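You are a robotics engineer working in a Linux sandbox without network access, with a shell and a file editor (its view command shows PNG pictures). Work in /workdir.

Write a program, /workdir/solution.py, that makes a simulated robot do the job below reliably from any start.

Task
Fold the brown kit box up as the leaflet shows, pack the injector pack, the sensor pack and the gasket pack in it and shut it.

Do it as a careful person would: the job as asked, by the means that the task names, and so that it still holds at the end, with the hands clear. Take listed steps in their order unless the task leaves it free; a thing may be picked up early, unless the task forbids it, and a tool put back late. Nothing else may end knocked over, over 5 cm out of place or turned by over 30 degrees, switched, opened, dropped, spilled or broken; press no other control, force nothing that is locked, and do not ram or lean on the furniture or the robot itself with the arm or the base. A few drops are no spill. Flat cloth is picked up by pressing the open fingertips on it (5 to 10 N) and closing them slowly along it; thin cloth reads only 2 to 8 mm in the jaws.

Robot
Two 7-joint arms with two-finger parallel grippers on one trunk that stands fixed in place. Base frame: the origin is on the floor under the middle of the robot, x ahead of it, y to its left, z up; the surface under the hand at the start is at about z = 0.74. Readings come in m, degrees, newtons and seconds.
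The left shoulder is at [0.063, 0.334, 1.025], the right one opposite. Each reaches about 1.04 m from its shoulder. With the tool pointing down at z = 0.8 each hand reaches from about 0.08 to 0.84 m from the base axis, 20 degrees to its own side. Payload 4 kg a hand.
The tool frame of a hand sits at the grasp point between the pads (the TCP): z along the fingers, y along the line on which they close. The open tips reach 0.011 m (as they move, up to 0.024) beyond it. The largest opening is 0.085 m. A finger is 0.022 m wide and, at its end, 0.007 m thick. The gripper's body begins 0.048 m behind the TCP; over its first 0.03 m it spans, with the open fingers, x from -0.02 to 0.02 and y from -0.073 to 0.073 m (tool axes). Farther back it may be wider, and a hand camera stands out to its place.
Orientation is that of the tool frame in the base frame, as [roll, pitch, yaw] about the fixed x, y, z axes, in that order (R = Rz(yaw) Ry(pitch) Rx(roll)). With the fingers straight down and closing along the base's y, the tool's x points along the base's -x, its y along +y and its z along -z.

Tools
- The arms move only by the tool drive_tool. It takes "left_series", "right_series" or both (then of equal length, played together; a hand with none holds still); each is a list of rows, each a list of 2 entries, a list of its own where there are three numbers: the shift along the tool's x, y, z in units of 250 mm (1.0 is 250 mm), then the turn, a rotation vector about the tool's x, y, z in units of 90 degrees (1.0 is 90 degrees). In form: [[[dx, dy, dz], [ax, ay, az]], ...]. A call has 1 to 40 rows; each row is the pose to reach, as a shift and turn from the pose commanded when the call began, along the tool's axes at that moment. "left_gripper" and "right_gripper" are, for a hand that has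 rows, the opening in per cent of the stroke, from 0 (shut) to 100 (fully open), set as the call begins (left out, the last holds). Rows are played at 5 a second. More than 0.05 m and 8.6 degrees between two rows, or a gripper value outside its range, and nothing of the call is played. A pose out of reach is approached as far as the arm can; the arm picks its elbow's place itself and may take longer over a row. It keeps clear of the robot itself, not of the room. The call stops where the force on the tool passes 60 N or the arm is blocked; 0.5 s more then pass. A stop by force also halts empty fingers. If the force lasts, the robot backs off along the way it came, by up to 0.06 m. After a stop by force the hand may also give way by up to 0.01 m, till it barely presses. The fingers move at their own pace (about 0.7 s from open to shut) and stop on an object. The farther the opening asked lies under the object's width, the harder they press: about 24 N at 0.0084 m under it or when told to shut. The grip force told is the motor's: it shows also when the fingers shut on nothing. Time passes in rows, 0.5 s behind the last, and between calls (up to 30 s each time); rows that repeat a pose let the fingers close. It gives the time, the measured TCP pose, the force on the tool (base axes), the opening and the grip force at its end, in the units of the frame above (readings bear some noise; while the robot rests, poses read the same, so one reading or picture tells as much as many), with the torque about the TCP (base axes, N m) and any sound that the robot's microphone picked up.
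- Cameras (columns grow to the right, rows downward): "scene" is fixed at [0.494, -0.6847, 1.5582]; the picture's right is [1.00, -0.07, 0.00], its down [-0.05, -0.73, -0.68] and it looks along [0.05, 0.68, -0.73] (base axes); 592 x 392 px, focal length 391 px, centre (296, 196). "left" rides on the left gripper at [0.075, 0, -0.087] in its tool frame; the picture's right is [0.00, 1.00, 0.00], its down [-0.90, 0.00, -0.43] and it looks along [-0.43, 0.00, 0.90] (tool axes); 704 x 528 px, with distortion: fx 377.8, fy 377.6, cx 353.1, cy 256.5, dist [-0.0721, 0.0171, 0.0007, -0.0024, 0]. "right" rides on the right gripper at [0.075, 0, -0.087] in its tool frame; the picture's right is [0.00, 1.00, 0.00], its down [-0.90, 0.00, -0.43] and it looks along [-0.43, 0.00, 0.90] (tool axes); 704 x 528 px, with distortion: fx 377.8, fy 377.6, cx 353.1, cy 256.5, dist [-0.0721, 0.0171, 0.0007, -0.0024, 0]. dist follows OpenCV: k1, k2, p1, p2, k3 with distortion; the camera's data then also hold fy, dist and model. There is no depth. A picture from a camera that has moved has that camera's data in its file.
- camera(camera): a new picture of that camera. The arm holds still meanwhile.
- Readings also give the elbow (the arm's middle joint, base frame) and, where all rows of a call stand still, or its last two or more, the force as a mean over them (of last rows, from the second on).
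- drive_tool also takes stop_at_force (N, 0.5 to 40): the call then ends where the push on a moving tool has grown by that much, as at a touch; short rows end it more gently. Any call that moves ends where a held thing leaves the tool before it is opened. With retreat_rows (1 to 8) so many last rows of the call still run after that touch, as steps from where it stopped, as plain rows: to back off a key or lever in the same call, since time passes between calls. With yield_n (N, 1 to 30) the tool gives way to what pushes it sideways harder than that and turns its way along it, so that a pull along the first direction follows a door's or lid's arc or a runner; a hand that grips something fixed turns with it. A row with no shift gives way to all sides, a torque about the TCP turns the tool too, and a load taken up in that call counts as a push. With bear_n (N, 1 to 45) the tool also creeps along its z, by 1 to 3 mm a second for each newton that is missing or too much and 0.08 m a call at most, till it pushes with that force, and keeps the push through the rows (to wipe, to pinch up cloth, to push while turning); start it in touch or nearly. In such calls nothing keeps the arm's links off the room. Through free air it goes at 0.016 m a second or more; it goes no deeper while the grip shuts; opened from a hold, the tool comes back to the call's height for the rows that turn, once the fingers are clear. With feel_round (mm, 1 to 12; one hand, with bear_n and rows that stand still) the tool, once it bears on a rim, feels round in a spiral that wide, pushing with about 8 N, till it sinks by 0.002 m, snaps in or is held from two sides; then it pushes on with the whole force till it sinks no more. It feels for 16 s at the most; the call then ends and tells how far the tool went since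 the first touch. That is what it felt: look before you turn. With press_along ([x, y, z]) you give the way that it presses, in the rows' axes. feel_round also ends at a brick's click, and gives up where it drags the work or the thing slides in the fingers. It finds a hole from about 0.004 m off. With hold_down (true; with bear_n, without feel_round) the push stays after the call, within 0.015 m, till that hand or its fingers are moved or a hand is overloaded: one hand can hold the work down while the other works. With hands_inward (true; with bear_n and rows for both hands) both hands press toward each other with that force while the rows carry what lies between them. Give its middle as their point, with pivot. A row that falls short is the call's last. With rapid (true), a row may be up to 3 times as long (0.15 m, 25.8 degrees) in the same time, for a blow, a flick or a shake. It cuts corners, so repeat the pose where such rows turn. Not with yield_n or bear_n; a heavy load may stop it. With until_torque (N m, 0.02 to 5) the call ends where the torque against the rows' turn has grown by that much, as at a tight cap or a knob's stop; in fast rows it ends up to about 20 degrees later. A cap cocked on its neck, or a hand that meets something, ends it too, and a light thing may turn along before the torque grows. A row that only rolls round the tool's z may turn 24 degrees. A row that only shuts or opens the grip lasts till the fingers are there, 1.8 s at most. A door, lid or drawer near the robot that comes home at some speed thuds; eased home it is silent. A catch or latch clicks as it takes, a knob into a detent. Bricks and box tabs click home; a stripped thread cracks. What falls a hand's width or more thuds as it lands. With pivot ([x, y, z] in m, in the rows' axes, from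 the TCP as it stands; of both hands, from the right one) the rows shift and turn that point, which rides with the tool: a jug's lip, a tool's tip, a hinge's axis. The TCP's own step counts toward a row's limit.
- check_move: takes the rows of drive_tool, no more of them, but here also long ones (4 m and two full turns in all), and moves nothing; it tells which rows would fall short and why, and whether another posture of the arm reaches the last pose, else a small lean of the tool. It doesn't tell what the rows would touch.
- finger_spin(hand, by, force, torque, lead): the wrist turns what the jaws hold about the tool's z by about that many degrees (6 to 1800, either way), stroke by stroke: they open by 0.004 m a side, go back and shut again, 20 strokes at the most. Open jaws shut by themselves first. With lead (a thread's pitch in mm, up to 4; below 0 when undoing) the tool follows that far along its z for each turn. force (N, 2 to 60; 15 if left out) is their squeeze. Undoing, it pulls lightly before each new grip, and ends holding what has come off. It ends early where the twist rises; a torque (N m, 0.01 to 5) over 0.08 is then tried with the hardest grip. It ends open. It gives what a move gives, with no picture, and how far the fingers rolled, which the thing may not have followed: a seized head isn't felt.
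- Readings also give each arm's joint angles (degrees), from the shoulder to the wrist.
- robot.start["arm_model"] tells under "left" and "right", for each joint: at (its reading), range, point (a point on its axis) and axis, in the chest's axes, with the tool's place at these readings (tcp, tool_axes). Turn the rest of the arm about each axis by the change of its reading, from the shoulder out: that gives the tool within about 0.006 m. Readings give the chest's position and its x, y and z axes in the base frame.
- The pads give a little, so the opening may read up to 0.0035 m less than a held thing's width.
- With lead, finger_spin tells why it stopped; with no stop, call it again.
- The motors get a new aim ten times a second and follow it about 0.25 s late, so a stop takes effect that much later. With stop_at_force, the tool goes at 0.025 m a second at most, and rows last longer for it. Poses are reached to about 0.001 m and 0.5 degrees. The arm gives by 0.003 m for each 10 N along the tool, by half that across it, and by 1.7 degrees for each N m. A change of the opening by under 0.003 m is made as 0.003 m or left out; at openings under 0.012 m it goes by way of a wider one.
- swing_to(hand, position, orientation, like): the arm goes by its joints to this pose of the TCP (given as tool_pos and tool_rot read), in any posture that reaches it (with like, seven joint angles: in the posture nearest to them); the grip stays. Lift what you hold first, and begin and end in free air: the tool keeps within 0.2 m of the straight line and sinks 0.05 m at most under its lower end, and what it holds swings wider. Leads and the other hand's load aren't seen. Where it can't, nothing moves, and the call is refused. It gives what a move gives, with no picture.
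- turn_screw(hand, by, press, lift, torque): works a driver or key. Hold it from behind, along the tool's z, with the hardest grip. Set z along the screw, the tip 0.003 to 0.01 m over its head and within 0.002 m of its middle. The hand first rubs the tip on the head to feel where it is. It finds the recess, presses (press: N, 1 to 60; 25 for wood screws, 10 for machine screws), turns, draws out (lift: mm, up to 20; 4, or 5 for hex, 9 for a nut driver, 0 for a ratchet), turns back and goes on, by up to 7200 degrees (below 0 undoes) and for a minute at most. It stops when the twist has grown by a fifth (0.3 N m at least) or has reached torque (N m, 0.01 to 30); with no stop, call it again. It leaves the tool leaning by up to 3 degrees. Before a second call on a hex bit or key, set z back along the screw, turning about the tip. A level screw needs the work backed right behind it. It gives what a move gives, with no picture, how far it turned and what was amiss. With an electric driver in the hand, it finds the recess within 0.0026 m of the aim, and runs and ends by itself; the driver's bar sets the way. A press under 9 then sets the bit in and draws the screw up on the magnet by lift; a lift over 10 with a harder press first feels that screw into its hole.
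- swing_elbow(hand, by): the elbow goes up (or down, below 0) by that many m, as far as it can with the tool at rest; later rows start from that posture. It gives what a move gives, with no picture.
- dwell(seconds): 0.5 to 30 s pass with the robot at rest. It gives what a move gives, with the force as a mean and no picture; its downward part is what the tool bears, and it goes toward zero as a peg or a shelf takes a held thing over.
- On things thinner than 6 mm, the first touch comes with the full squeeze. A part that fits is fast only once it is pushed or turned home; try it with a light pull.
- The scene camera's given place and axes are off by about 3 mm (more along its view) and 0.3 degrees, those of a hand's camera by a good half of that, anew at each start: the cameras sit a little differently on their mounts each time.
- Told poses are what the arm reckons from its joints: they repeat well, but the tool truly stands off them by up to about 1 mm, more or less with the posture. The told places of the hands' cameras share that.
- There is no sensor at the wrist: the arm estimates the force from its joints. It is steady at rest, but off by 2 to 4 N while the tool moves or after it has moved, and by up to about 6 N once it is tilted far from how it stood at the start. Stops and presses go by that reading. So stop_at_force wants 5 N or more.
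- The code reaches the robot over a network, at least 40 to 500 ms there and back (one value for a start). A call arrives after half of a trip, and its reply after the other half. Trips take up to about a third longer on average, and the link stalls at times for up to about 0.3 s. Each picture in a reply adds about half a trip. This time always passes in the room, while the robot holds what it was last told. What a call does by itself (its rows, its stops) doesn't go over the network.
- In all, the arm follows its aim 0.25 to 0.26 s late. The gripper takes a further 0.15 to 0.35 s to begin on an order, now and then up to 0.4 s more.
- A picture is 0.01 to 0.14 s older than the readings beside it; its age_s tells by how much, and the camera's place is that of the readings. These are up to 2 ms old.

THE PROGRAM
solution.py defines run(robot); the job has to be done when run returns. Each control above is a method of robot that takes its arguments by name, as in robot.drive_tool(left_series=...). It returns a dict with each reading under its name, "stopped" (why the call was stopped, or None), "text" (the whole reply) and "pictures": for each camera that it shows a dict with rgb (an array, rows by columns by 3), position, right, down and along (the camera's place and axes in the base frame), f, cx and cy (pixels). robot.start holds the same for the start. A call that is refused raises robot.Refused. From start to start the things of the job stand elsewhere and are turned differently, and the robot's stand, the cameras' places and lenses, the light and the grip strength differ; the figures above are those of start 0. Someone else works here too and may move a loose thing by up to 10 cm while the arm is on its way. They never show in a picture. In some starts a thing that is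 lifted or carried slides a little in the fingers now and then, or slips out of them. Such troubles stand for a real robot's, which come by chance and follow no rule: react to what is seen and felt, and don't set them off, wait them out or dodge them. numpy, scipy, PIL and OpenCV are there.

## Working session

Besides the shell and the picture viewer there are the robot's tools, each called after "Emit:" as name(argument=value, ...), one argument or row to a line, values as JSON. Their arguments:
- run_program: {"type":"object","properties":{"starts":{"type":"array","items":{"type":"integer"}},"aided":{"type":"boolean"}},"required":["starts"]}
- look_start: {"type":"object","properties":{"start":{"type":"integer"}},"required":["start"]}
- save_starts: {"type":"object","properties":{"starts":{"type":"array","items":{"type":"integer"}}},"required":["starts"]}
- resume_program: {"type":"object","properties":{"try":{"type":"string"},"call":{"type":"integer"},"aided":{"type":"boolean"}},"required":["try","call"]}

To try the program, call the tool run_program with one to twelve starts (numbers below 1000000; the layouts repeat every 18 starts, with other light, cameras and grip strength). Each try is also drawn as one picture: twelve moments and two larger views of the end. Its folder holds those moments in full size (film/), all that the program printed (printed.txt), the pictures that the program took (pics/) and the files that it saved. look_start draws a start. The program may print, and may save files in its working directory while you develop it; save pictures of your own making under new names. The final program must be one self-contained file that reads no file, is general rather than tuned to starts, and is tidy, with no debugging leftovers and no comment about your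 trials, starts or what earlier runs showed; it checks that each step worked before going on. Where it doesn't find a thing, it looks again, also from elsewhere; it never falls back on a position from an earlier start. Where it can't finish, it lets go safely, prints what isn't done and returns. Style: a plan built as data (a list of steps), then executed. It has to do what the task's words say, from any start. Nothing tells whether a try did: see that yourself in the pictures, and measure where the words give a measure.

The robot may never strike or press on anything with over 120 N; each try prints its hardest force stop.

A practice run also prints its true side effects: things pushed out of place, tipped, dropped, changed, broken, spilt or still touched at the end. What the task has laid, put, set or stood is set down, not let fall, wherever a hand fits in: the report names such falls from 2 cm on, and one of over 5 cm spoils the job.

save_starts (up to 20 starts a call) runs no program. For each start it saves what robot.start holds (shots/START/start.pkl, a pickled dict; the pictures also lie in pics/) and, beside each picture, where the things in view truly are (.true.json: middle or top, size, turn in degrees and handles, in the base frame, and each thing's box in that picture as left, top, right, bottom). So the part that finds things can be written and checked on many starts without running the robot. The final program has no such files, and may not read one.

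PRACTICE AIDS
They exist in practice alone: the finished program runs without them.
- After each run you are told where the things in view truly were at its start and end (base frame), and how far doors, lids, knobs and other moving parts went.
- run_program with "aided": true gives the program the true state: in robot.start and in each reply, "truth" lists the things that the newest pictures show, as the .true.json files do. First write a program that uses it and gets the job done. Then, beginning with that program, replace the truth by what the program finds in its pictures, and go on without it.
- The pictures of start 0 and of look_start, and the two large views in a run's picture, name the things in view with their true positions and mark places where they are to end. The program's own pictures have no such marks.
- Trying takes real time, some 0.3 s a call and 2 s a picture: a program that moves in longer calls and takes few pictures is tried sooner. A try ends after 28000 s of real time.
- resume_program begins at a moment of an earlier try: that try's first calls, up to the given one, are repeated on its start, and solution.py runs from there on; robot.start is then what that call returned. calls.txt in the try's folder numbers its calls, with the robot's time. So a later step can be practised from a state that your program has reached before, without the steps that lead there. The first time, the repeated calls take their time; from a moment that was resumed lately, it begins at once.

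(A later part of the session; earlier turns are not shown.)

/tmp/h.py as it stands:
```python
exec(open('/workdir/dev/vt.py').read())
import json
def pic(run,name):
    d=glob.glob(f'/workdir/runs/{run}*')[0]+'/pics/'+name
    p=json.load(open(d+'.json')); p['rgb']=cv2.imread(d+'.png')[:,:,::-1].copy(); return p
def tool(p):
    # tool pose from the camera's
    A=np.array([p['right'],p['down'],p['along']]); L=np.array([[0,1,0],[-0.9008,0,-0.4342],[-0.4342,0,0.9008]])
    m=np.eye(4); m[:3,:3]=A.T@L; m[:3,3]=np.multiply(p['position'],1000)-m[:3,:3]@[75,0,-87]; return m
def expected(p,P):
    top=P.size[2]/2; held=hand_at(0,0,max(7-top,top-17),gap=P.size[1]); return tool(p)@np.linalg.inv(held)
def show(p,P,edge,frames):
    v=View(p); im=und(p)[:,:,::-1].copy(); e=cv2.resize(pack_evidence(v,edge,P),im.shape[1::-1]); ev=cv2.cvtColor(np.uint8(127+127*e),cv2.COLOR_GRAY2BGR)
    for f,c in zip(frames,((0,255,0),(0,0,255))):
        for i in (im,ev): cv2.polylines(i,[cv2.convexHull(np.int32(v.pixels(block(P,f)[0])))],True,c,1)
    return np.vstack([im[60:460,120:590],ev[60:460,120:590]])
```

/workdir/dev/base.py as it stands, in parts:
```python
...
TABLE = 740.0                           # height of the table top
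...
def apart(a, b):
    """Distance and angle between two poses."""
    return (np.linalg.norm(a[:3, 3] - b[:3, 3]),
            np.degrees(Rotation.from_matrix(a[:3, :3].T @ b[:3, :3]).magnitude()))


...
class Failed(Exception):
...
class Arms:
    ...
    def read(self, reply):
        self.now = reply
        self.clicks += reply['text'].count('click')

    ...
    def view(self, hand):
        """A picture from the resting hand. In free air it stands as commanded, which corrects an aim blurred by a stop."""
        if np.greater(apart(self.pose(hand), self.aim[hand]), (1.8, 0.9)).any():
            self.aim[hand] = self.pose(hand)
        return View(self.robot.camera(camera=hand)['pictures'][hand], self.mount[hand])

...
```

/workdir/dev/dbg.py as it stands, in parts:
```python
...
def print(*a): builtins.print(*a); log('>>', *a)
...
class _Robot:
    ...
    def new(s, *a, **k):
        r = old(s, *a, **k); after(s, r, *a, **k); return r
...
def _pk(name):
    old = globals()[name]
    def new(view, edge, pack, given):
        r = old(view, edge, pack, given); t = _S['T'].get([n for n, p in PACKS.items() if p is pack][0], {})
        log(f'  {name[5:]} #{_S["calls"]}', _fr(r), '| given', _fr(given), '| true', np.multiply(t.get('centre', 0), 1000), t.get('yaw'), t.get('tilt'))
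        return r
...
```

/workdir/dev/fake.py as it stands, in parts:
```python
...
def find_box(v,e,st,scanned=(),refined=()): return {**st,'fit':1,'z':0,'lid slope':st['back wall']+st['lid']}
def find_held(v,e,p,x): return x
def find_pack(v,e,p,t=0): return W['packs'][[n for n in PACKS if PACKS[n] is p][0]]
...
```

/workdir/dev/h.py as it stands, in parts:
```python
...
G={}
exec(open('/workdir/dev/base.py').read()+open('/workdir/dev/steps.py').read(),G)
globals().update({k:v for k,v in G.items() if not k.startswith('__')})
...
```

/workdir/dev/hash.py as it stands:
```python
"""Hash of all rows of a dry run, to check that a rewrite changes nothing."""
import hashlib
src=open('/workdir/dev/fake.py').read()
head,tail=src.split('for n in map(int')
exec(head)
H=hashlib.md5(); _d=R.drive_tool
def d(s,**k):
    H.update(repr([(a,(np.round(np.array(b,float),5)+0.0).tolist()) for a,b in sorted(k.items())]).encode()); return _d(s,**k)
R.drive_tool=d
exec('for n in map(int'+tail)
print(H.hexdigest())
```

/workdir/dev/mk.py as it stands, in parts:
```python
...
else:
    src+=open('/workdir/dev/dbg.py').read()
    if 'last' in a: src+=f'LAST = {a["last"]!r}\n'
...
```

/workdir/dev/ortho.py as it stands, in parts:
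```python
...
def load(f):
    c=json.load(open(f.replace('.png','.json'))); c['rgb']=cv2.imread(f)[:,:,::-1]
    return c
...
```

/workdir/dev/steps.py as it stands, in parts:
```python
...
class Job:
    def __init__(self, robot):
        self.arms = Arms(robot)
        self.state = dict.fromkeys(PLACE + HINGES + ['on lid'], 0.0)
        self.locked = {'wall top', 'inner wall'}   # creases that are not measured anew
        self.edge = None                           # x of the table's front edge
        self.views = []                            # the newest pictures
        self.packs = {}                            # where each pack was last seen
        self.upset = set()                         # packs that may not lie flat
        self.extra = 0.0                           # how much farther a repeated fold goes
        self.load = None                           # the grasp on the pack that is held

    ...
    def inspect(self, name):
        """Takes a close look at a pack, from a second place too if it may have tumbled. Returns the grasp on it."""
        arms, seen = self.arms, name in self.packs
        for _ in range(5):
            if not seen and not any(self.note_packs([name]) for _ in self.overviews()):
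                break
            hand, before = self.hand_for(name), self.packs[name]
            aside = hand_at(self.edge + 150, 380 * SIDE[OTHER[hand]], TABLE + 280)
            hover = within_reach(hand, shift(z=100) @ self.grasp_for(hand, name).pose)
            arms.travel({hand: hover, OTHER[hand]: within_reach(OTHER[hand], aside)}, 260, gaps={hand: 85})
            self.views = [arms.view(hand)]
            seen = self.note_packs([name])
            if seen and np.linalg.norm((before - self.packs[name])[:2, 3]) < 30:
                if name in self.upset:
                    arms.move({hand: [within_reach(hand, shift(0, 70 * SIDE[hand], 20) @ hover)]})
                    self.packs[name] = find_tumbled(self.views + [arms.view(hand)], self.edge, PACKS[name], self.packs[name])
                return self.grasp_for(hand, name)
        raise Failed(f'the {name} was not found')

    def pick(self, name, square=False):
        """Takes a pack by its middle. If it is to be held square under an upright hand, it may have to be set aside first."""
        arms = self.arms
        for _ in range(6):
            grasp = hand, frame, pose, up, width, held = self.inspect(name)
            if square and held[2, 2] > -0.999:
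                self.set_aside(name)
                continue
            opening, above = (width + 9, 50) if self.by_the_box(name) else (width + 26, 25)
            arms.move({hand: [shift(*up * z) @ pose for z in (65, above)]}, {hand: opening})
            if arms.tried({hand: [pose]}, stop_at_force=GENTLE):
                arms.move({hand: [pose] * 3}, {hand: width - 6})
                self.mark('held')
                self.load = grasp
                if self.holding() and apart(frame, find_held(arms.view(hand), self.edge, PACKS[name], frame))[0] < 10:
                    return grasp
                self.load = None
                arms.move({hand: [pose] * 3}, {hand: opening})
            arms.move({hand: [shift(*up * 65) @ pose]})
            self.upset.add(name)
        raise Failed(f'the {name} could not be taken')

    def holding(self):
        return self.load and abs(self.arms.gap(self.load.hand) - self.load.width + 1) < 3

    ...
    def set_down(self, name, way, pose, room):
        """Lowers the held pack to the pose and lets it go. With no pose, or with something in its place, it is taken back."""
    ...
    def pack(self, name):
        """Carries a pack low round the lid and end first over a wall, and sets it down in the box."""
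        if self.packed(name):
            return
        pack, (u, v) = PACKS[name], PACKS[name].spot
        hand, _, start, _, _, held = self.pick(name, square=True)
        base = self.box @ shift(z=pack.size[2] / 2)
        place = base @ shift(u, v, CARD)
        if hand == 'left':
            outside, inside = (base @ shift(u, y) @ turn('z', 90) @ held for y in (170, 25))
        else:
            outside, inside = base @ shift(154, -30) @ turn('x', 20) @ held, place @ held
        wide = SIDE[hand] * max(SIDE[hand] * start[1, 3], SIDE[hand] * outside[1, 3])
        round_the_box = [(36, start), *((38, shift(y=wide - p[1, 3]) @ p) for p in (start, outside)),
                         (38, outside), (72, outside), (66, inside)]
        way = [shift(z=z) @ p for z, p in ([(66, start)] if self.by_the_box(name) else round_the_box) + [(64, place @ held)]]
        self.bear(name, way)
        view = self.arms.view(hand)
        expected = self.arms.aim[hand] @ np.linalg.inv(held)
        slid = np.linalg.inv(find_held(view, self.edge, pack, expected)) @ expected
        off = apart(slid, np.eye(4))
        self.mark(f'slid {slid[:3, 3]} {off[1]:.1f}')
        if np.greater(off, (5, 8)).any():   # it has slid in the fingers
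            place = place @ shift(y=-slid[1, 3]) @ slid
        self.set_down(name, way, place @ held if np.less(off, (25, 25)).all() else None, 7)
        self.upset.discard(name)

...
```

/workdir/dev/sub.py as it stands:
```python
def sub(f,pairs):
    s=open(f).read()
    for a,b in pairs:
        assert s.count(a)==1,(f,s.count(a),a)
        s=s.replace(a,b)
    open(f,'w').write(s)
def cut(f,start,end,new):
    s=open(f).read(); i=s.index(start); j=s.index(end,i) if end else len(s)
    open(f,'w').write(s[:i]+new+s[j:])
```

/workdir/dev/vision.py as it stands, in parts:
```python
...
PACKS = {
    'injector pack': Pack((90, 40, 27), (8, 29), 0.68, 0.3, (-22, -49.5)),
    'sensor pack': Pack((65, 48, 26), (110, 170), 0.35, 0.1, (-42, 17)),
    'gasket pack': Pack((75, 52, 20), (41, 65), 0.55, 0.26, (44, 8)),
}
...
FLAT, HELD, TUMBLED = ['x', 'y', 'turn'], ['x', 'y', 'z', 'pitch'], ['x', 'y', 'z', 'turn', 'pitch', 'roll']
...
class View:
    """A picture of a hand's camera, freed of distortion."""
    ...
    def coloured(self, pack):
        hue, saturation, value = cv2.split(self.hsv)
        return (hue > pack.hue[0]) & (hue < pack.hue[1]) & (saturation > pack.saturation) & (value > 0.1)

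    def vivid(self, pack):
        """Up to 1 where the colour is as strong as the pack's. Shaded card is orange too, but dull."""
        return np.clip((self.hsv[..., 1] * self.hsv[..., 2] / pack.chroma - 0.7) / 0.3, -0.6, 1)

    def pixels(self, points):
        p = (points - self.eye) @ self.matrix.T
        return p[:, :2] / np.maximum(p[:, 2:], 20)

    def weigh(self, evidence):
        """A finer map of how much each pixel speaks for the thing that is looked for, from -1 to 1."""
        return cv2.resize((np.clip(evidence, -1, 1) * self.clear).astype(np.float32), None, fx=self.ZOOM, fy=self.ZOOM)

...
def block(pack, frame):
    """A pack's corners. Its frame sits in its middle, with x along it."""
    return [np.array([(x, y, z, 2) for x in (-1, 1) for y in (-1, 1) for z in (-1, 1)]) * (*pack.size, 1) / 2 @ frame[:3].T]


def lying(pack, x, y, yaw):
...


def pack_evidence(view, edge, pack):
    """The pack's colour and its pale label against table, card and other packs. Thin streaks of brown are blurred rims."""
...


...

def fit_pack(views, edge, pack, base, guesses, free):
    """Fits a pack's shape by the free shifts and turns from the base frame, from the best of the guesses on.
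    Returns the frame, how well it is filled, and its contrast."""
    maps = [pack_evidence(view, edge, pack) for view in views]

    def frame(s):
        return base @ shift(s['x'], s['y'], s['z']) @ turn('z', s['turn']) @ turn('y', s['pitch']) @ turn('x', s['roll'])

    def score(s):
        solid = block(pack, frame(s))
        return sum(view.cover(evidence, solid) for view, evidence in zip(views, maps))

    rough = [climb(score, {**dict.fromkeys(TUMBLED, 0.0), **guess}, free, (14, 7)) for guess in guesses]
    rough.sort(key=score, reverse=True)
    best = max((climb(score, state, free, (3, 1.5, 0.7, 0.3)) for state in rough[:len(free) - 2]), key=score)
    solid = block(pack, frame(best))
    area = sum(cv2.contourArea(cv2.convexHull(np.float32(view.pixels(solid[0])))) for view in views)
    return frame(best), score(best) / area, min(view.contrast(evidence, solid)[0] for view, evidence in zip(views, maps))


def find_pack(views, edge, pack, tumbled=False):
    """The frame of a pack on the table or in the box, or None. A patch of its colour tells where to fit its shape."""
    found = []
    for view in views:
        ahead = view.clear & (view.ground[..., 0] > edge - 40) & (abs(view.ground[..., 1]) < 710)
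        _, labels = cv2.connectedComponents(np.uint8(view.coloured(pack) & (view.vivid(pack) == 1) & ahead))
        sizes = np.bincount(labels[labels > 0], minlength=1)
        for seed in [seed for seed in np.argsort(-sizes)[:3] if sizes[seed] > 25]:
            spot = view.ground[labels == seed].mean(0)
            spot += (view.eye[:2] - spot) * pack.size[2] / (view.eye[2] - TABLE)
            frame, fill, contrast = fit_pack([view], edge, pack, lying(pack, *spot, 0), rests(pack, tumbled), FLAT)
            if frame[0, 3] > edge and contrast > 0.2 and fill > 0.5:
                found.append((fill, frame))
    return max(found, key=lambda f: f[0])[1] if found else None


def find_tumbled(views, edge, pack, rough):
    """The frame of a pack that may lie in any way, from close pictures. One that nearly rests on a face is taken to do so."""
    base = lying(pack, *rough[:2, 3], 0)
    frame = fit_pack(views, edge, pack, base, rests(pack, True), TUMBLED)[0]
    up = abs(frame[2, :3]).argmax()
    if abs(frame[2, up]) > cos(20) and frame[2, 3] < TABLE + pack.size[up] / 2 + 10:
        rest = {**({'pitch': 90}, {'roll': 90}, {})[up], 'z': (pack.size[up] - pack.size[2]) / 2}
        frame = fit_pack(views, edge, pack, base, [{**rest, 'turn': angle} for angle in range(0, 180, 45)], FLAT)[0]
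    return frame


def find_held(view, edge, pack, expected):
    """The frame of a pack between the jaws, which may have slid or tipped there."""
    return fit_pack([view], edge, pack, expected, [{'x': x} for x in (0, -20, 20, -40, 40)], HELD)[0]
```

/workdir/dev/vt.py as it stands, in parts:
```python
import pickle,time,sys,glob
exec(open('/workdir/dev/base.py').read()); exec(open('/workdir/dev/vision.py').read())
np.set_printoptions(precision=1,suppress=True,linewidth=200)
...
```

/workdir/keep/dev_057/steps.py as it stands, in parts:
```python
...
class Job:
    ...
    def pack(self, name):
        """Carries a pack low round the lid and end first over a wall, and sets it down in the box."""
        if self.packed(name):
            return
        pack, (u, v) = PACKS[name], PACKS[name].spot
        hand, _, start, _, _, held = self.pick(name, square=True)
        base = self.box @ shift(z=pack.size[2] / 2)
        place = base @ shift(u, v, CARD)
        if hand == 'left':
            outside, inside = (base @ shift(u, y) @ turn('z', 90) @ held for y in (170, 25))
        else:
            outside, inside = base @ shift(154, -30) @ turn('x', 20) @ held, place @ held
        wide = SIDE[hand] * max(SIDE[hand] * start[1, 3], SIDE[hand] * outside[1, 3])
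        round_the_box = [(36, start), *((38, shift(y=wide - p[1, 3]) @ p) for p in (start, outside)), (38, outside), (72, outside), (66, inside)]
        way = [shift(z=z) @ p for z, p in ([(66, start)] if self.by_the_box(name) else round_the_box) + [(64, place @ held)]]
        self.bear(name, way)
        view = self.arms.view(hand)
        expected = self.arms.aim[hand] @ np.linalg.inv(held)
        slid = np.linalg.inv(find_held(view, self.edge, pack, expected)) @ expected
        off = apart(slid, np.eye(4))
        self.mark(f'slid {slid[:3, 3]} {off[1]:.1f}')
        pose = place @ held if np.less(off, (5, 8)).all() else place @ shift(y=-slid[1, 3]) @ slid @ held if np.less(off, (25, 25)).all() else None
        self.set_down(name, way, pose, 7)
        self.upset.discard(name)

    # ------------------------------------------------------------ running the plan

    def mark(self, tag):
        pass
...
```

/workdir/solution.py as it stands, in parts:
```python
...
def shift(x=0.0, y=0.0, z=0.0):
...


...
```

View /tmp/v.png

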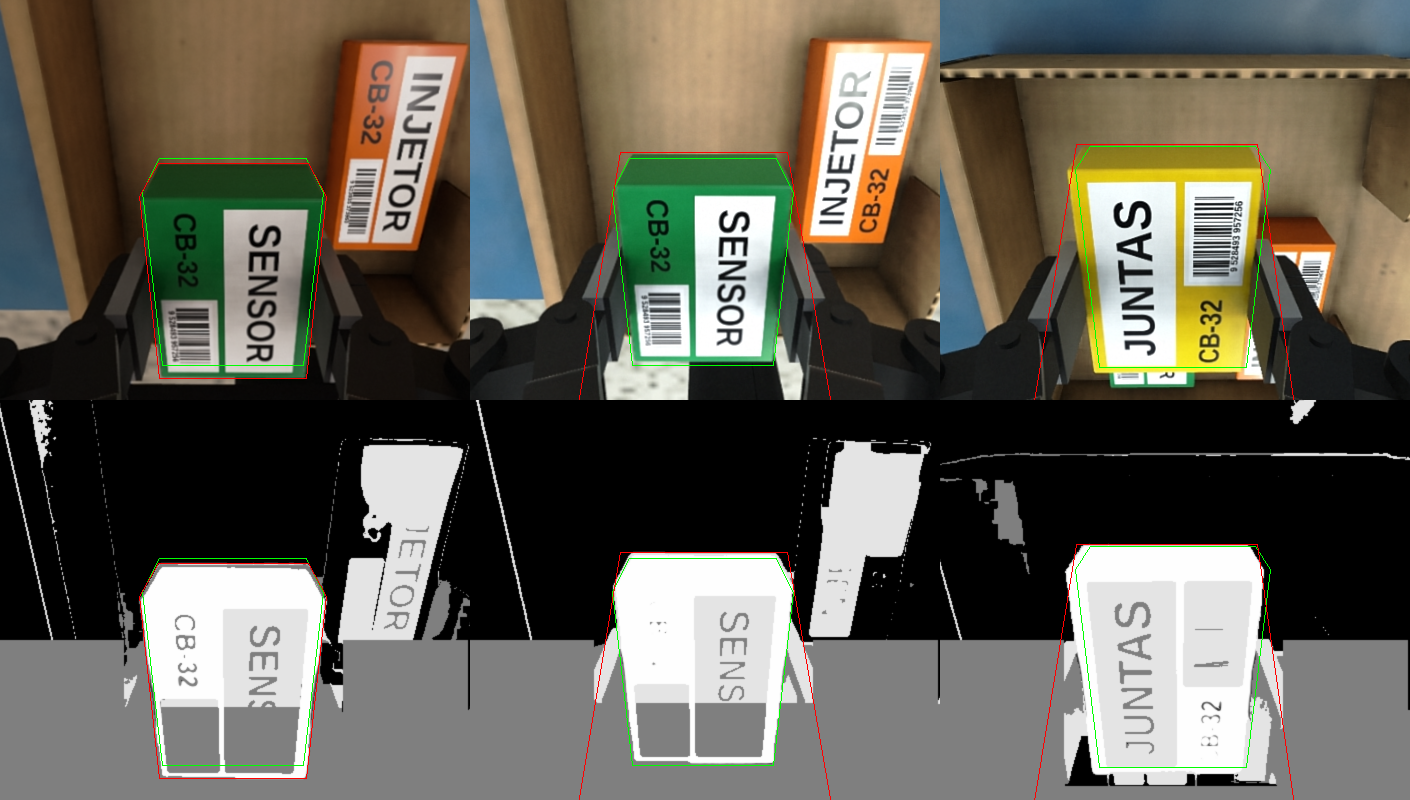

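```bash
cd /workdir; python3 - <<'E'
import sys; sys.path.insert(0,'dev')
from sub import *
sub('dev/vision.py',[
("def fit_pack(views, edge, pack, base, guesses, free):","def fit_pack(views, maps, pack, base, guesses, free):"),
('''    maps = [pack_evidence(view, edge, pack) for view in views]

    def frame(s):''','''
    def frame(s):'''),
("            frame, fill, contrast = fit_pack([view], edge, pack, lying","            frame, fill, contrast = fit_pack([view], [evidence], pack, lying"),
("        sizes = np.bincount(labels[labels > 0], minlength=1)\n","        sizes, evidence = np.bincount(labels[labels > 0], minlength=1), pack_evidence(view, edge, pack)\n"),
('''    base = lying(pack, *rough[:2, 3], 0)
    frame = fit_pack(views, edge, pack,''','''    base, maps = lying(pack, *rough[:2, 3], 0), [pack_evidence(view, edge, pack) for view in views]
    frame = fit_pack(views, maps, pack,'''),
("        frame = fit_pack(views, edge, pack, base, [{**rest","        frame = fit_pack(views, maps, pack, base, [{**rest"),
])
cut('dev/vision.py','def find_held',None,'''def find_held(view, pack, expected):
    """The frame of a pack between the jaws, which may have slid or tipped there. Lit fingers are as pale as
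    its label, so only the outline of the largest patch of its colour counts."""
    _, labels = cv2.connectedComponents(np.uint8(view.coloured(pack) & (view.vivid(pack) > 0)))
    if not labels.any():
        raise Failed('the pack does not show between the jaws')
    patch = np.uint8(labels == np.bincount(labels[labels > 0]).argmax())
    cv2.fillConvexPoly(patch, cv2.convexHull(cv2.findNonZero(patch)), 1)
    return fit_pack([view], [view.weigh(patch * 2.0 - 1)], pack, expected, [{'x': x} for x in (0, -20, 20, -40, 40)], HELD)[0]
''')
sub('dev/steps.py',[("find_held(arms.view(hand), self.edge, PACKS[name], frame)","find_held(arms.view(hand), PACKS[name], frame)"),("find_held(view, self.edge, pack, expected)","find_held(view, pack, expected)")])
sub('dev/fake.py',[("def find_held(v,e,p,x)","def find_held(v,p,x)")])
sub('dev/dbg.py',[("    def new(view, edge, pack, given):\n        r = old(view, edge, pack, given);","    def new(*a):\n        pack, given = a[-2:]; r = old(*a);")])
E
cat > /tmp/t.py <<'E'
exec(open('/tmp/h.py').read())
import os
from multiprocessing import Pool
def one(d):
    run=os.path.basename(d); out=[]
    for f in sorted(glob.glob(d+'/pics/*.png')):
        name=os.path.basename(f)[:-4]
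        if 'scene' in name: continue
        p=json.load(open(f[:-4]+'.json'))
        if tool(p)[2,3]>TABLE+110: continue
        p=pic(run,name); v=View(p)
        for n,P in PACKS.items():
            x=expected(p,P); m=np.zeros(v.clear.shape,np.uint8); cv2.fillConvexPoly(m,cv2.convexHull(np.int32(v.pixels(block(P,x)[0]))),1)
            if v.coloured(P)[m>0].mean()>0.2:
                g=find_held(v,P,x); e=np.linalg.inv(x)@g; a=apart(x,g)
                out.append(f'{name[:5]}{n[:1]} {a[0]:.0f}/{a[1]:.0f}'+('*' if a[0]>4 or a[1]>6 else ''))
    return run[-3:]+': '+', '.join(out)
with Pool(8) as P: print('\n'.join(P.map(one,sorted(glob.glob('/workdir/runs/062*')))))
E
nproc; python3 /tmp/t.py
```

```text
2
108: 037_rg 2/0, 063_li 3/1, 271_li 4/1, 291_li 6/1*, 293_li 4/1*, 305_ls 3/3, 315_ls 5/1*, 318_ls 5/1*, 330_rg 4/0, 332_rg 4/2*
109: 040_rg 3/1, 253_li 8/0*, 255_li 5/3*, 267_ls 7/1*, 269_ls 9/1*, 281_rg 3/0, 283_rg 3/2
110: 038_li 5/1*, 057_ls 4/0*, 269_li 7/1*, 272_li 4/4, 284_ls 4/0, 286_ls 5/1*, 299_rg 2/0, 301_rg 1/2
111: 041_ls 5/1*, 264_li 6/8*, 274_li 5/1*, 276_li 6/0*, 288_ls 4/0, 290_ls 5/1*, 302_rg 6/1*, 322_rg 7/1*, 324_rg 6/2*
112: 039_ls 4/1, 246_li 3/0, 249_li 4/2, 260_ls 4/1*, 263_ls 4/1, 281_ls 3/2, 283_ls 3/2, 301_ls 3/1, 303_ls 3/1, 321_ls 3/1, 323_ls 3/1, 341_ls 3/1, 343_ls 3/1
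113: 036_rg 6/3*, 253_li 8/5*, 263_li 5/1*, 266_li 4/2, 278_ls 3/4, 280_ls 5/4*, 298_ls 4/4, 300_ls 4/4*, 318_ls 3/4, 320_ls 5/5*, 332_rg 7/2*, 334_rg 5/4*
114: 036_ls 2/1, 247_li 2/0, 251_li 1/3, 262_ls 1/0, 279_ls 2/0, 282_ls 3/1, 293_rg 3/0, 295_rg 3/2
115: 037_li 3/1, 248_li 3/1, 251_li 1/2, 263_ls 2/1, 266_ls 1/2, 289_ls 2/0, 292_ls 2/1, 314_ls 2/0, 317_ls 2/0, 340_ls 3/0, 344_ls 2/1, 357_rg 3/1, 359_rg 4/2, 382_rg 3/0, 385_rg 4/1, 407_rg 2/1, 410_rg 3/3, 432_rg 2/1, 435_rg 3/2, 457_rg 2/1, 460_rg 3/2
116: 038_li 2/0, 060_ls 3/0, 270_li 4/1*, 272_li 2/2, 284_ls 3/0, 286_ls 4/0, 298_rg 5/1*, 300_rg 4/2
```

```bash
cd /workdir; sed -i "s|out.append(f'{name\[:5\]}{n\[:1\]}.*|out.append(f'{name[:5]}{n[:1]} {e[0,3]:.0f},{e[1,3]:.0f},{e[2,3]:.0f}/{a[1]:.0f}')|" /tmp/t.py; python3 /tmp/t.py; cat > /tmp/t3.py <<'E'
exec(open('/tmp/h.py').read())
out=[]
for run,name,n in (('062_start109','269_left','sensor pack'),('062_start113','253_left','injector pack'),('062_start111','264_left','injector pack')):
    p=pic(run,name); P=PACKS[n]; x=expected(p,P); f=find_held(View(p),P,x); out.append(show(p,P,300,[x,f])[:400])
cv2.imwrite('/tmp/v.png',np.hstack(out))
E
python3 /tmp/t3.py
```

```text
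108: 037_rg 2,0,2/0, 063_li -0,-1,-3/1, 271_li -2,-1,-2/1, 291_li -3,-1,-5/1, 293_li -2,-1,-4/1, 305_ls -1,-1,-2/3, 315_ls -1,-1,-5/1, 318_ls -2,-1,-5/1, 330_rg 2,0,3/0, 332_rg 3,0,3/2
109: 040_rg 2,2,2/1, 253_li -6,2,-5/0, 255_li -4,2,-1/3, 267_ls -5,2,-5/1, 269_ls -7,2,-6/1, 281_rg 3,2,0/0, 283_rg 3,2,0/2
110: 038_li -2,1,-4/1, 057_ls -2,1,-3/0, 269_li -4,2,-6/1, 272_li -2,1,-3/4, 284_ls -1,1,-4/0, 286_ls -3,1,-4/1, 299_rg -1,-1,-1/0, 301_rg -1,-1,-0/2
111: 041_ls -4,2,-0/1, 264_li -5,2,-4/8, 274_li -4,2,-3/1, 276_li -3,1,-5/0, 288_ls -4,2,-1/0, 290_ls -4,2,-1/1, 302_rg -2,2,-5/1, 322_rg -3,2,-5/1, 324_rg -3,2,-5/2
112: 039_ls 0,-0,4/1, 246_li -2,0,1/0, 249_li -2,-0,3/2, 260_ls -0,0,4/1, 263_ls -2,-0,3/1, 281_ls 0,0,3/2, 283_ls -1,0,2/2, 301_ls 0,0,3/1, 303_ls -1,0,3/1, 321_ls -1,-0,3/1, 323_ls -2,0,2/1, 341_ls -0,0,3/1, 343_ls -1,0,3/1
113: 036_rg -2,3,-5/3, 253_li -5,0,-6/5, 263_li -4,-0,-4/1, 266_li -3,0,-3/2, 278_ls -2,-0,-2/4, 280_ls -4,-0,-3/4, 298_ls -3,-0,-2/4, 300_ls -3,-0,-3/4, 318_ls -3,0,-2/4, 320_ls -4,-0,-2/5, 332_rg -2,3,-6/2, 334_rg -1,3,-4/4
114: 036_ls 0,-0,-1/1, 247_li -0,-0,-2/0, 251_li 1,-0,0/3, 262_ls -1,-0,-1/0, 279_ls -1,-0,-2/0, 282_ls -2,0,-2/1, 293_rg -2,-1,-2/0, 295_rg -2,-0,-2/2
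115: 037_li 0,-0,-3/1, 248_li -1,-0,-3/1, 251_li 1,-0,-1/2, 263_ls 1,0,-1/1, 266_ls 1,0,-1/2, 289_ls 1,0,-2/0, 292_ls 1,0,-2/1, 314_ls 2,-0,-2/0, 317_ls 2,-0,-2/0, 340_ls 2,0,-2/0, 344_ls 2,0,-2/1, 357_rg 0,2,2/1, 359_rg 1,2,3/2, 382_rg 0,2,2/0, 385_rg 1,2,3/1, 407_rg 0,2,1/1, 410_rg 1,2,2/3, 432_rg -0,2,1/1, 435_rg 0,2,2/2, 457_rg -1,2,1/1, 460_rg 0,2,2/2
116: 038_li -1,-0,-2/0, 060_ls -2,-0,-2/0, 270_li -3,-0,-3/1, 272_li -2,-0,1/2, 284_ls -2,-0,-3/0, 286_ls -3,-0,-3/0, 298_rg 0,0,-5/1, 300_rg 0,0,-4/2
```

View /tmp/v.png

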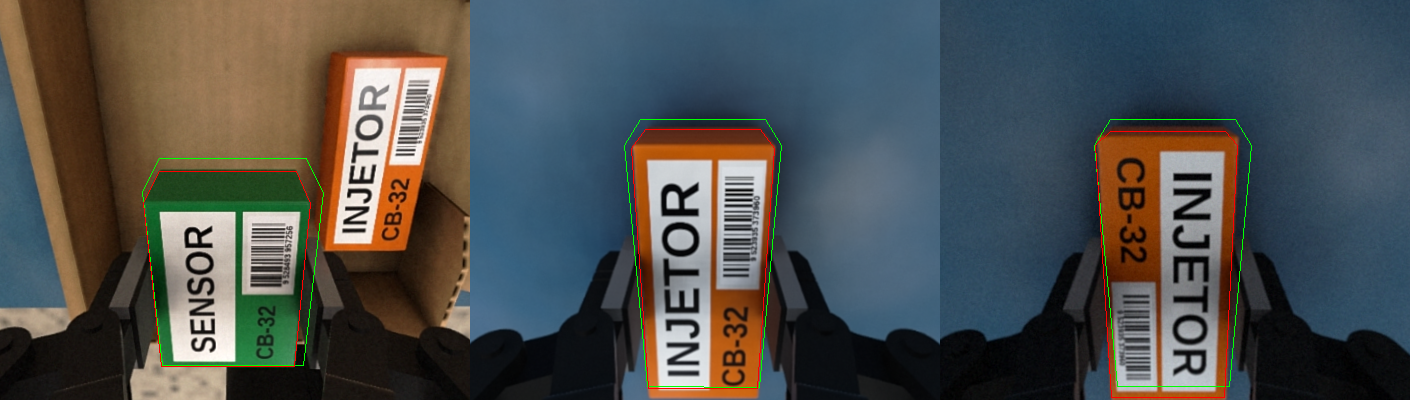

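```bash
cd /workdir; cat > /tmp/t4.py <<'E'
exec(open('/tmp/h.py').read())
old={}; exec(open('/workdir/keep/final_062.py').read(),old)
for run,names,edge in (('062_start112',('263','283','303','323','343'),304),('062_start113',('280','300','320'),354)):
  for name in names:
    p=pic(run,name+'_left'); P=PACKS['sensor pack']; x=expected(p,P); o=[]
    for m in ((0,0,0),(0,0,-2),(0,0,-4),(0,2,-3),(0,-2,-3),(0,0,3)):
        f=old['find_held'](old['View'](p,m),edge,old['PACKS']['sensor pack'],x); g=find_held(View(p,m),P,x)
        o.append('%.0f/%.0f'%apart(x,f)+' (%.0f/%.0f)'%apart(x,g))
    print(run,name,o)
E
python3 /tmp/t4.py; grep -n "" runs/062_start115/calls.txt | sed -n '128,175p' | awk '{printf "%s %s %s; ",$1,$2,substr($4,1,3)}'; python3 - <<'E'
import cv2,numpy as np
d='/workdir/runs/062_start115/pics/'
ims=[cv2.resize(cv2.imread(d+n+'.png'),None,fx=.66,fy=.66) for n in ('159_left','160_right','167_left','168_right','175_left','176_right')]
cv2.imwrite('/tmp/v.png',np.hstack([np.vstack(ims[i:i+2]) for i in (0,2,4)]))
E
```

```text
062_start112 263 ['4/2 (4/1)', '6/2 (5/1)', '8/2 (7/1)', '8/3 (7/1)', '7/3 (5/1)', '2/2 (3/1)']
062_start112 283 ['4/2 (3/2)', '5/2 (5/0)', '7/2 (6/1)', '9/6 (7/1)', '7/2 (6/0)', '1/2 (3/1)']
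062_start112 303 ['4/5 (3/1)', '6/3 (5/1)', '8/2 (6/2)', '7/3 (6/1)', '7/2 (5/1)', '1/2 (2/1)']
062_start112 323 ['4/2 (3/1)', '5/3 (4/1)', '7/2 (6/0)', '7/2 (7/1)', '7/4 (4/0)', '3/3 (3/1)']
062_start112 343 ['3/3 (3/1)', '5/2 (4/1)', '8/3 (6/1)', '8/4 (7/1)', '7/3 (5/1)', '2/2 (3/1)']
062_start113 280 ['34/23 (5/4)', '21/77 (3/5)', '25/70 (2/5)', '21/58 (4/3)', '2/6 (2/5)', '17/68 (8/3)']
062_start113 300 ['21/77 (4/4)', '3/6 (2/4)', '21/77 (2/5)', '20/63 (4/4)', '2/4 (1/3)', '16/65 (7/4)']
062_start113 320 ['34/19 (5/5)', '2/6 (4/4)', '24/74 (3/5)', '22/62 (5/4)', '23/73 (1/3)', '34/22 (8/5)']
128:128 305.1 dri; 129:129 305.3 cam; 130:130 305.5 cam; 131:131 312.0 dri; 132:132 317.9 dri; 133:133 320.6 dwe; 134:134 324.2 dri; 135:135 327.9 dri; 136:136 328.0 cam; 137:137 328.3 cam; 138:138 337.5 dri; 139:139 343.4 dri; 140:140 346.0 dwe; 141:141 349.6 dri; 142:142 353.3 dri; 143:143 353.5 cam; 144:144 353.7 cam; 145:145 360.4 dri; 146:146 362.5 dri; 147:147 363.9 dri; 148:148 365.4 dri; 149:149 368.0 dri; 150:150 370.6 dri; 151:151 370.8 cam; 152:152 371.1 cam; 153:153 380.6 dri; 154:154 383.2 dri; 155:155 386.9 dri; 156:156 390.6 dwe; 157:157 393.2 dri; 158:158 394.1 dri; 159:159 397.9 dri; 160:160 398.1 cam; 161:161 398.3 cam; 162:162 403.0 dri; 163:163 405.1 dri; 164:164 406.6 dri; 165:165 409.3 dri; 166:166 410.7 dri; 167:167 413.4 dri; 168:168 415.6 dri; 169:169 415.8 cam; 170:170 416.0 cam; 171:171 425.0 dri; 172:172 430.1 dri; 173:173 433.7 dwe; 174:174 436.6 dri; 175:175 440.0 dri; 
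```

View /tmp/v.png

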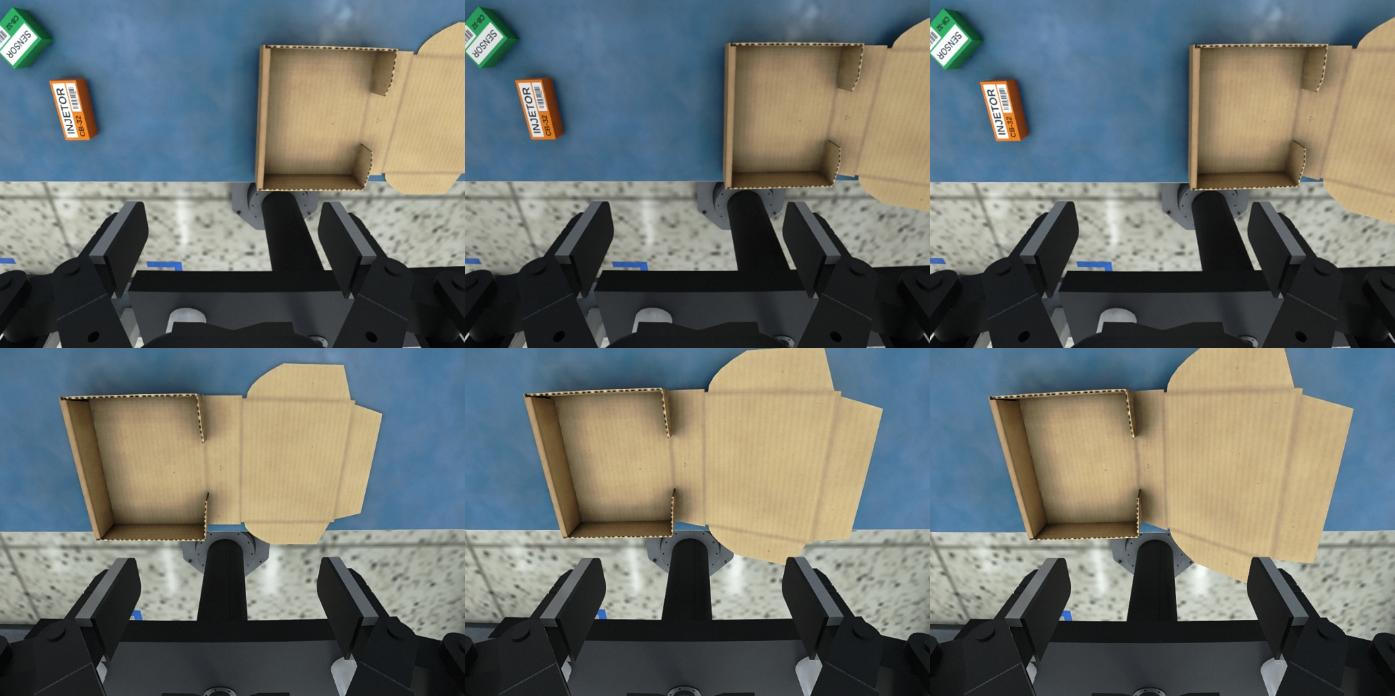

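```bash
cd /workdir; cat > /tmp/t4.py <<'E'
exec(open('/tmp/h.py').read())
old={}; exec(open('/workdir/keep/final_062.py').read(),old)
rng=np.random.default_rng(0)
for name in ('263','283','303'):
    p=pic('062_start112',name+'_left'); P=PACKS['sensor pack']; x=expected(p,P); o=[]
    for i in range(14):
        m=rng.uniform(-4,4,3)+[0,0,2]
        f=old['find_held'](old['View'](p,m),rng.choice([302,306]),old['PACKS']['sensor pack'],x); g=find_held(View(p,m),P,x)
        o.append('%.0f/%.0f'%apart(x,f)+'(%.0f/%.0f)'%apart(x,g))
    print(name,*o)
E
python3 /tmp/t4.py; sed -n 222,246p runs/062_start112/calls.txt | tr '\n' ';'; python3 - <<'E'
import cv2,numpy as np
d='/workdir/runs/062_start112/pics/'
ims=[cv2.resize(cv2.imread(d+n+'.png'),None,fx=.5,fy=.5) for n in ('256_left','260_left','263_left','271_left','274_left','276_left','281_left','283_left')]
cv2.imwrite('/tmp/v.png',np.vstack([np.hstack(ims[i:i+4]) for i in (0,4)]))
E
```

```text
263 6/2(4/0) 6/3(7/1) 3/7(5/0) 44/11(8/1) 2/7(3/0) 6/2(4/3) 40/13(5/1) 6/2(8/1) 4/5(4/1) 44/10(6/1) 37/13(4/1) 5/2(4/1) 3/2(2/1) 6/3(6/1)
283 8/9(6/2) 37/2(4/3) 5/3(5/1) 6/3(3/1) 1/2(2/1) 36/4(4/2) 13/35(6/3) 2/4(2/1) 23/65(7/2) 2/2(3/0) 31/3(5/1) 44/31(7/2) 21/2(5/1) 6/23(5/0)
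303 6/7(6/1) 8/10(6/1) 1/8(4/1) 6/4(5/2) 3/2(3/1) 6/18(5/1) 35/4(4/1) 4/3(2/1) 10/16(4/1) 2/2(4/1) 2/3(1/1) 6/4(6/1) 2/2(4/1) 7/4(6/1)
222 593.0 s drive_tool;223 594.9 s drive_tool;224 596.6 s drive_tool;225 597.6 s drive_tool;226 601.1 s drive_tool;227 601.5 s camera;228 602.0 s camera;229 606.4 s drive_tool;230 606.7 s camera;231 608.3 s drive_tool;232 608.7 s camera;233 611.0 s drive_tool;234 612.8 s drive_tool;235 615.2 s drive_tool;236 615.5 s camera;237 624.5 s drive_tool;238 624.9 s camera;239 633.6 s drive_tool;240 636.5 s drive_tool;241 638.4 s drive_tool;242 640.2 s drive_tool;243 642.0 s drive_tool;244 643.1 s drive_tool;245 646.7 s drive_tool;246 647.0 s camera;
```

View /tmp/v.png

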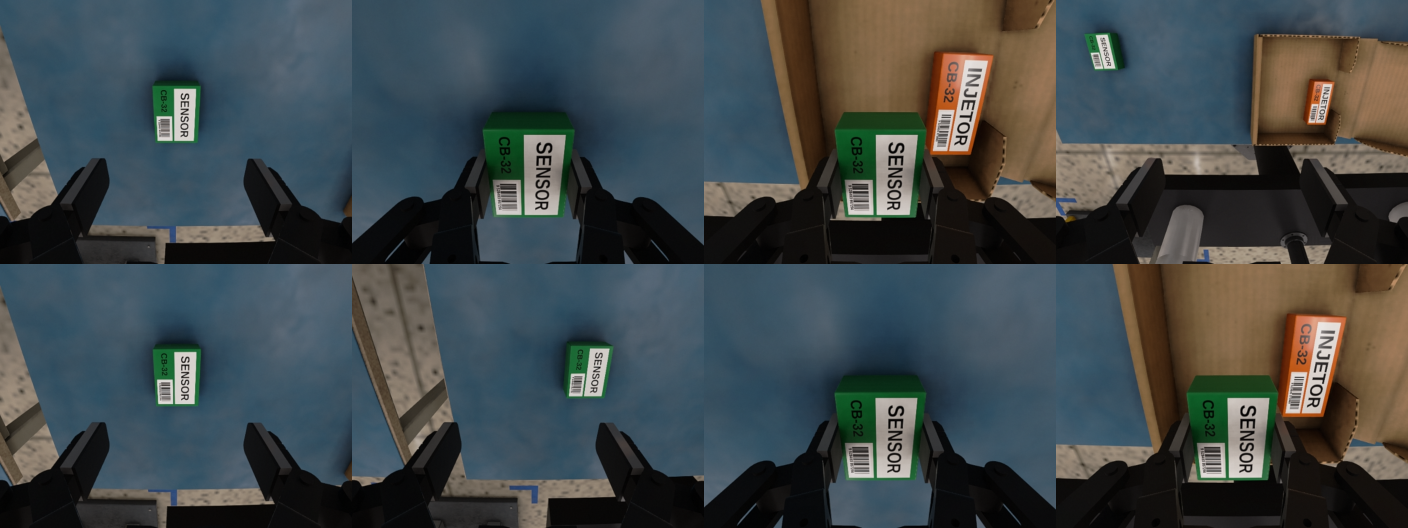

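```bash
cd /workdir; python3 - <<'E'
import sys; sys.path.insert(0,'dev')
from sub import *
sub('dev/vision.py',[
('''    if not labels.any():
        raise Failed('the pack does not show between the jaws')
    patch = np.uint8(labels == np.bincount(labels[labels > 0]).argmax())
''','''    patch = np.uint8(labels == np.bincount(labels[labels > 0], minlength=1).argmax())
'''),])
sub('dev/steps.py',[
("        self.extra = 0.0                           # how much farther a repeated fold goes\n",
 "        self.attempt = 0                           # how often the present step has been tried\n        self.extra = 0.0                           # how much farther a repeated fold goes\n"),
('''        for _ in range(6):
            grasp = hand''','''        for attempt in range(6):
            grasp = hand'''),
('''                if self.holding() and apart(frame, find_held(arms.view(hand), PACKS[name], frame))[0] < 10:
''','''                if self.holding() and (attempt > 2 or apart(frame, find_held(arms.view(hand), PACKS[name], frame))[0] < 13):
'''),
('''        if np.greater(off, (5, 8)).any():   # it has slid in the fingers
            place = place @ shift(y=-slid[1, 3]) @ slid
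        self.set_down(name, way, place @ held if np.less(off, (25, 25)).all() else None, 7)
''','''        pose = place @ held
        if np.greater(off, (25, 25)).any():   # slid far in the fingers: it is gripped anew or, in the end, lowered by feel
            pose = pose if self.attempt > 2 else None
        elif np.greater(off, (5, 8)).any():
            pose = place @ shift(y=-slid[1, 3]) @ slid @ held
        self.set_down(name, way, pose, 7)
'''),
('''        for _ in range(5):
            try:
                if lost:''','''        for self.attempt in range(6):
            try:
                if lost:'''),
])
E
python3 dev/hash.py 0 4 7 12 | tail -1; python3 dev/mk.py final; cp solution.py keep/final_063.py; awk 'length>130' solution.py; sed -n '/def pack(self/,/running the plan/p' solution.py
```

```text
8580e9c62219df5a42b80fa036fb736a
1261 lines
    def pack(self, name):
        """Carries a pack low round the lid and end first over a wall, and sets it down in the box."""
        if self.packed(name):
            return
        pack, (u, v) = PACKS[name], PACKS[name].spot
        hand, _, start, _, _, held = self.pick(name, square=True)
        base = self.box @ shift(z=pack.size[2] / 2)
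        place = base @ shift(u, v, CARD)
        if hand == 'left':
            outside, inside = (base @ shift(u, y) @ turn('z', 90) @ held for y in (170, 25))
        else:
            outside, inside = base @ shift(154, -30) @ turn('x', 20) @ held, place @ held
        wide = SIDE[hand] * max(SIDE[hand] * start[1, 3], SIDE[hand] * outside[1, 3])
        round_the_box = [(36, start), *((38, shift(y=wide - p[1, 3]) @ p) for p in (start, outside)),
                         (38, outside), (72, outside), (66, inside)]
        way = [shift(z=z) @ p for z, p in ([(66, start)] if self.by_the_box(name) else round_the_box) + [(64, place @ held)]]
        self.bear(name, way)
        view = self.arms.view(hand)
        expected = self.arms.aim[hand] @ np.linalg.inv(held)
        slid = np.linalg.inv(find_held(view, pack, expected)) @ expected
        off = apart(slid, np.eye(4))
        pose = place @ held
        if np.greater(off, (25, 25)).any():   # slid far in the fingers: it is gripped anew or, in the end, lowered by feel
            pose = pose if self.attempt > 2 else None
        elif np.greater(off, (5, 8)).any():
            pose = place @ shift(y=-slid[1, 3]) @ slid @ held
        self.set_down(name, way, pose, 7)
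        self.upset.discard(name)

    # ------------------------------------------------------------ running the plan
```

```bash
cd /workdir; python3 - <<'E'
import sys; sys.path.insert(0,'dev')
from sub import *
sub('dev/steps.py',[
('''        for self.attempt in range(6):
            try:
''','''        for attempt in range(6):
            self.attempt = attempt
            try:
'''),
])
E
python3 dev/mk.py final; cp solution.py keep/final_063.py; ls pics | head -20; python3 - <<'E'
import cv2,numpy as np
a=cv2.imread('/workdir/runs/062_start114/pics/008_left.png'); b=cv2.imread('/workdir/runs/062_start114/pics/009_right.png')
cv2.imwrite('/tmp/v.png',np.hstack([a,b]))
E
```

```text
1262 lines
```

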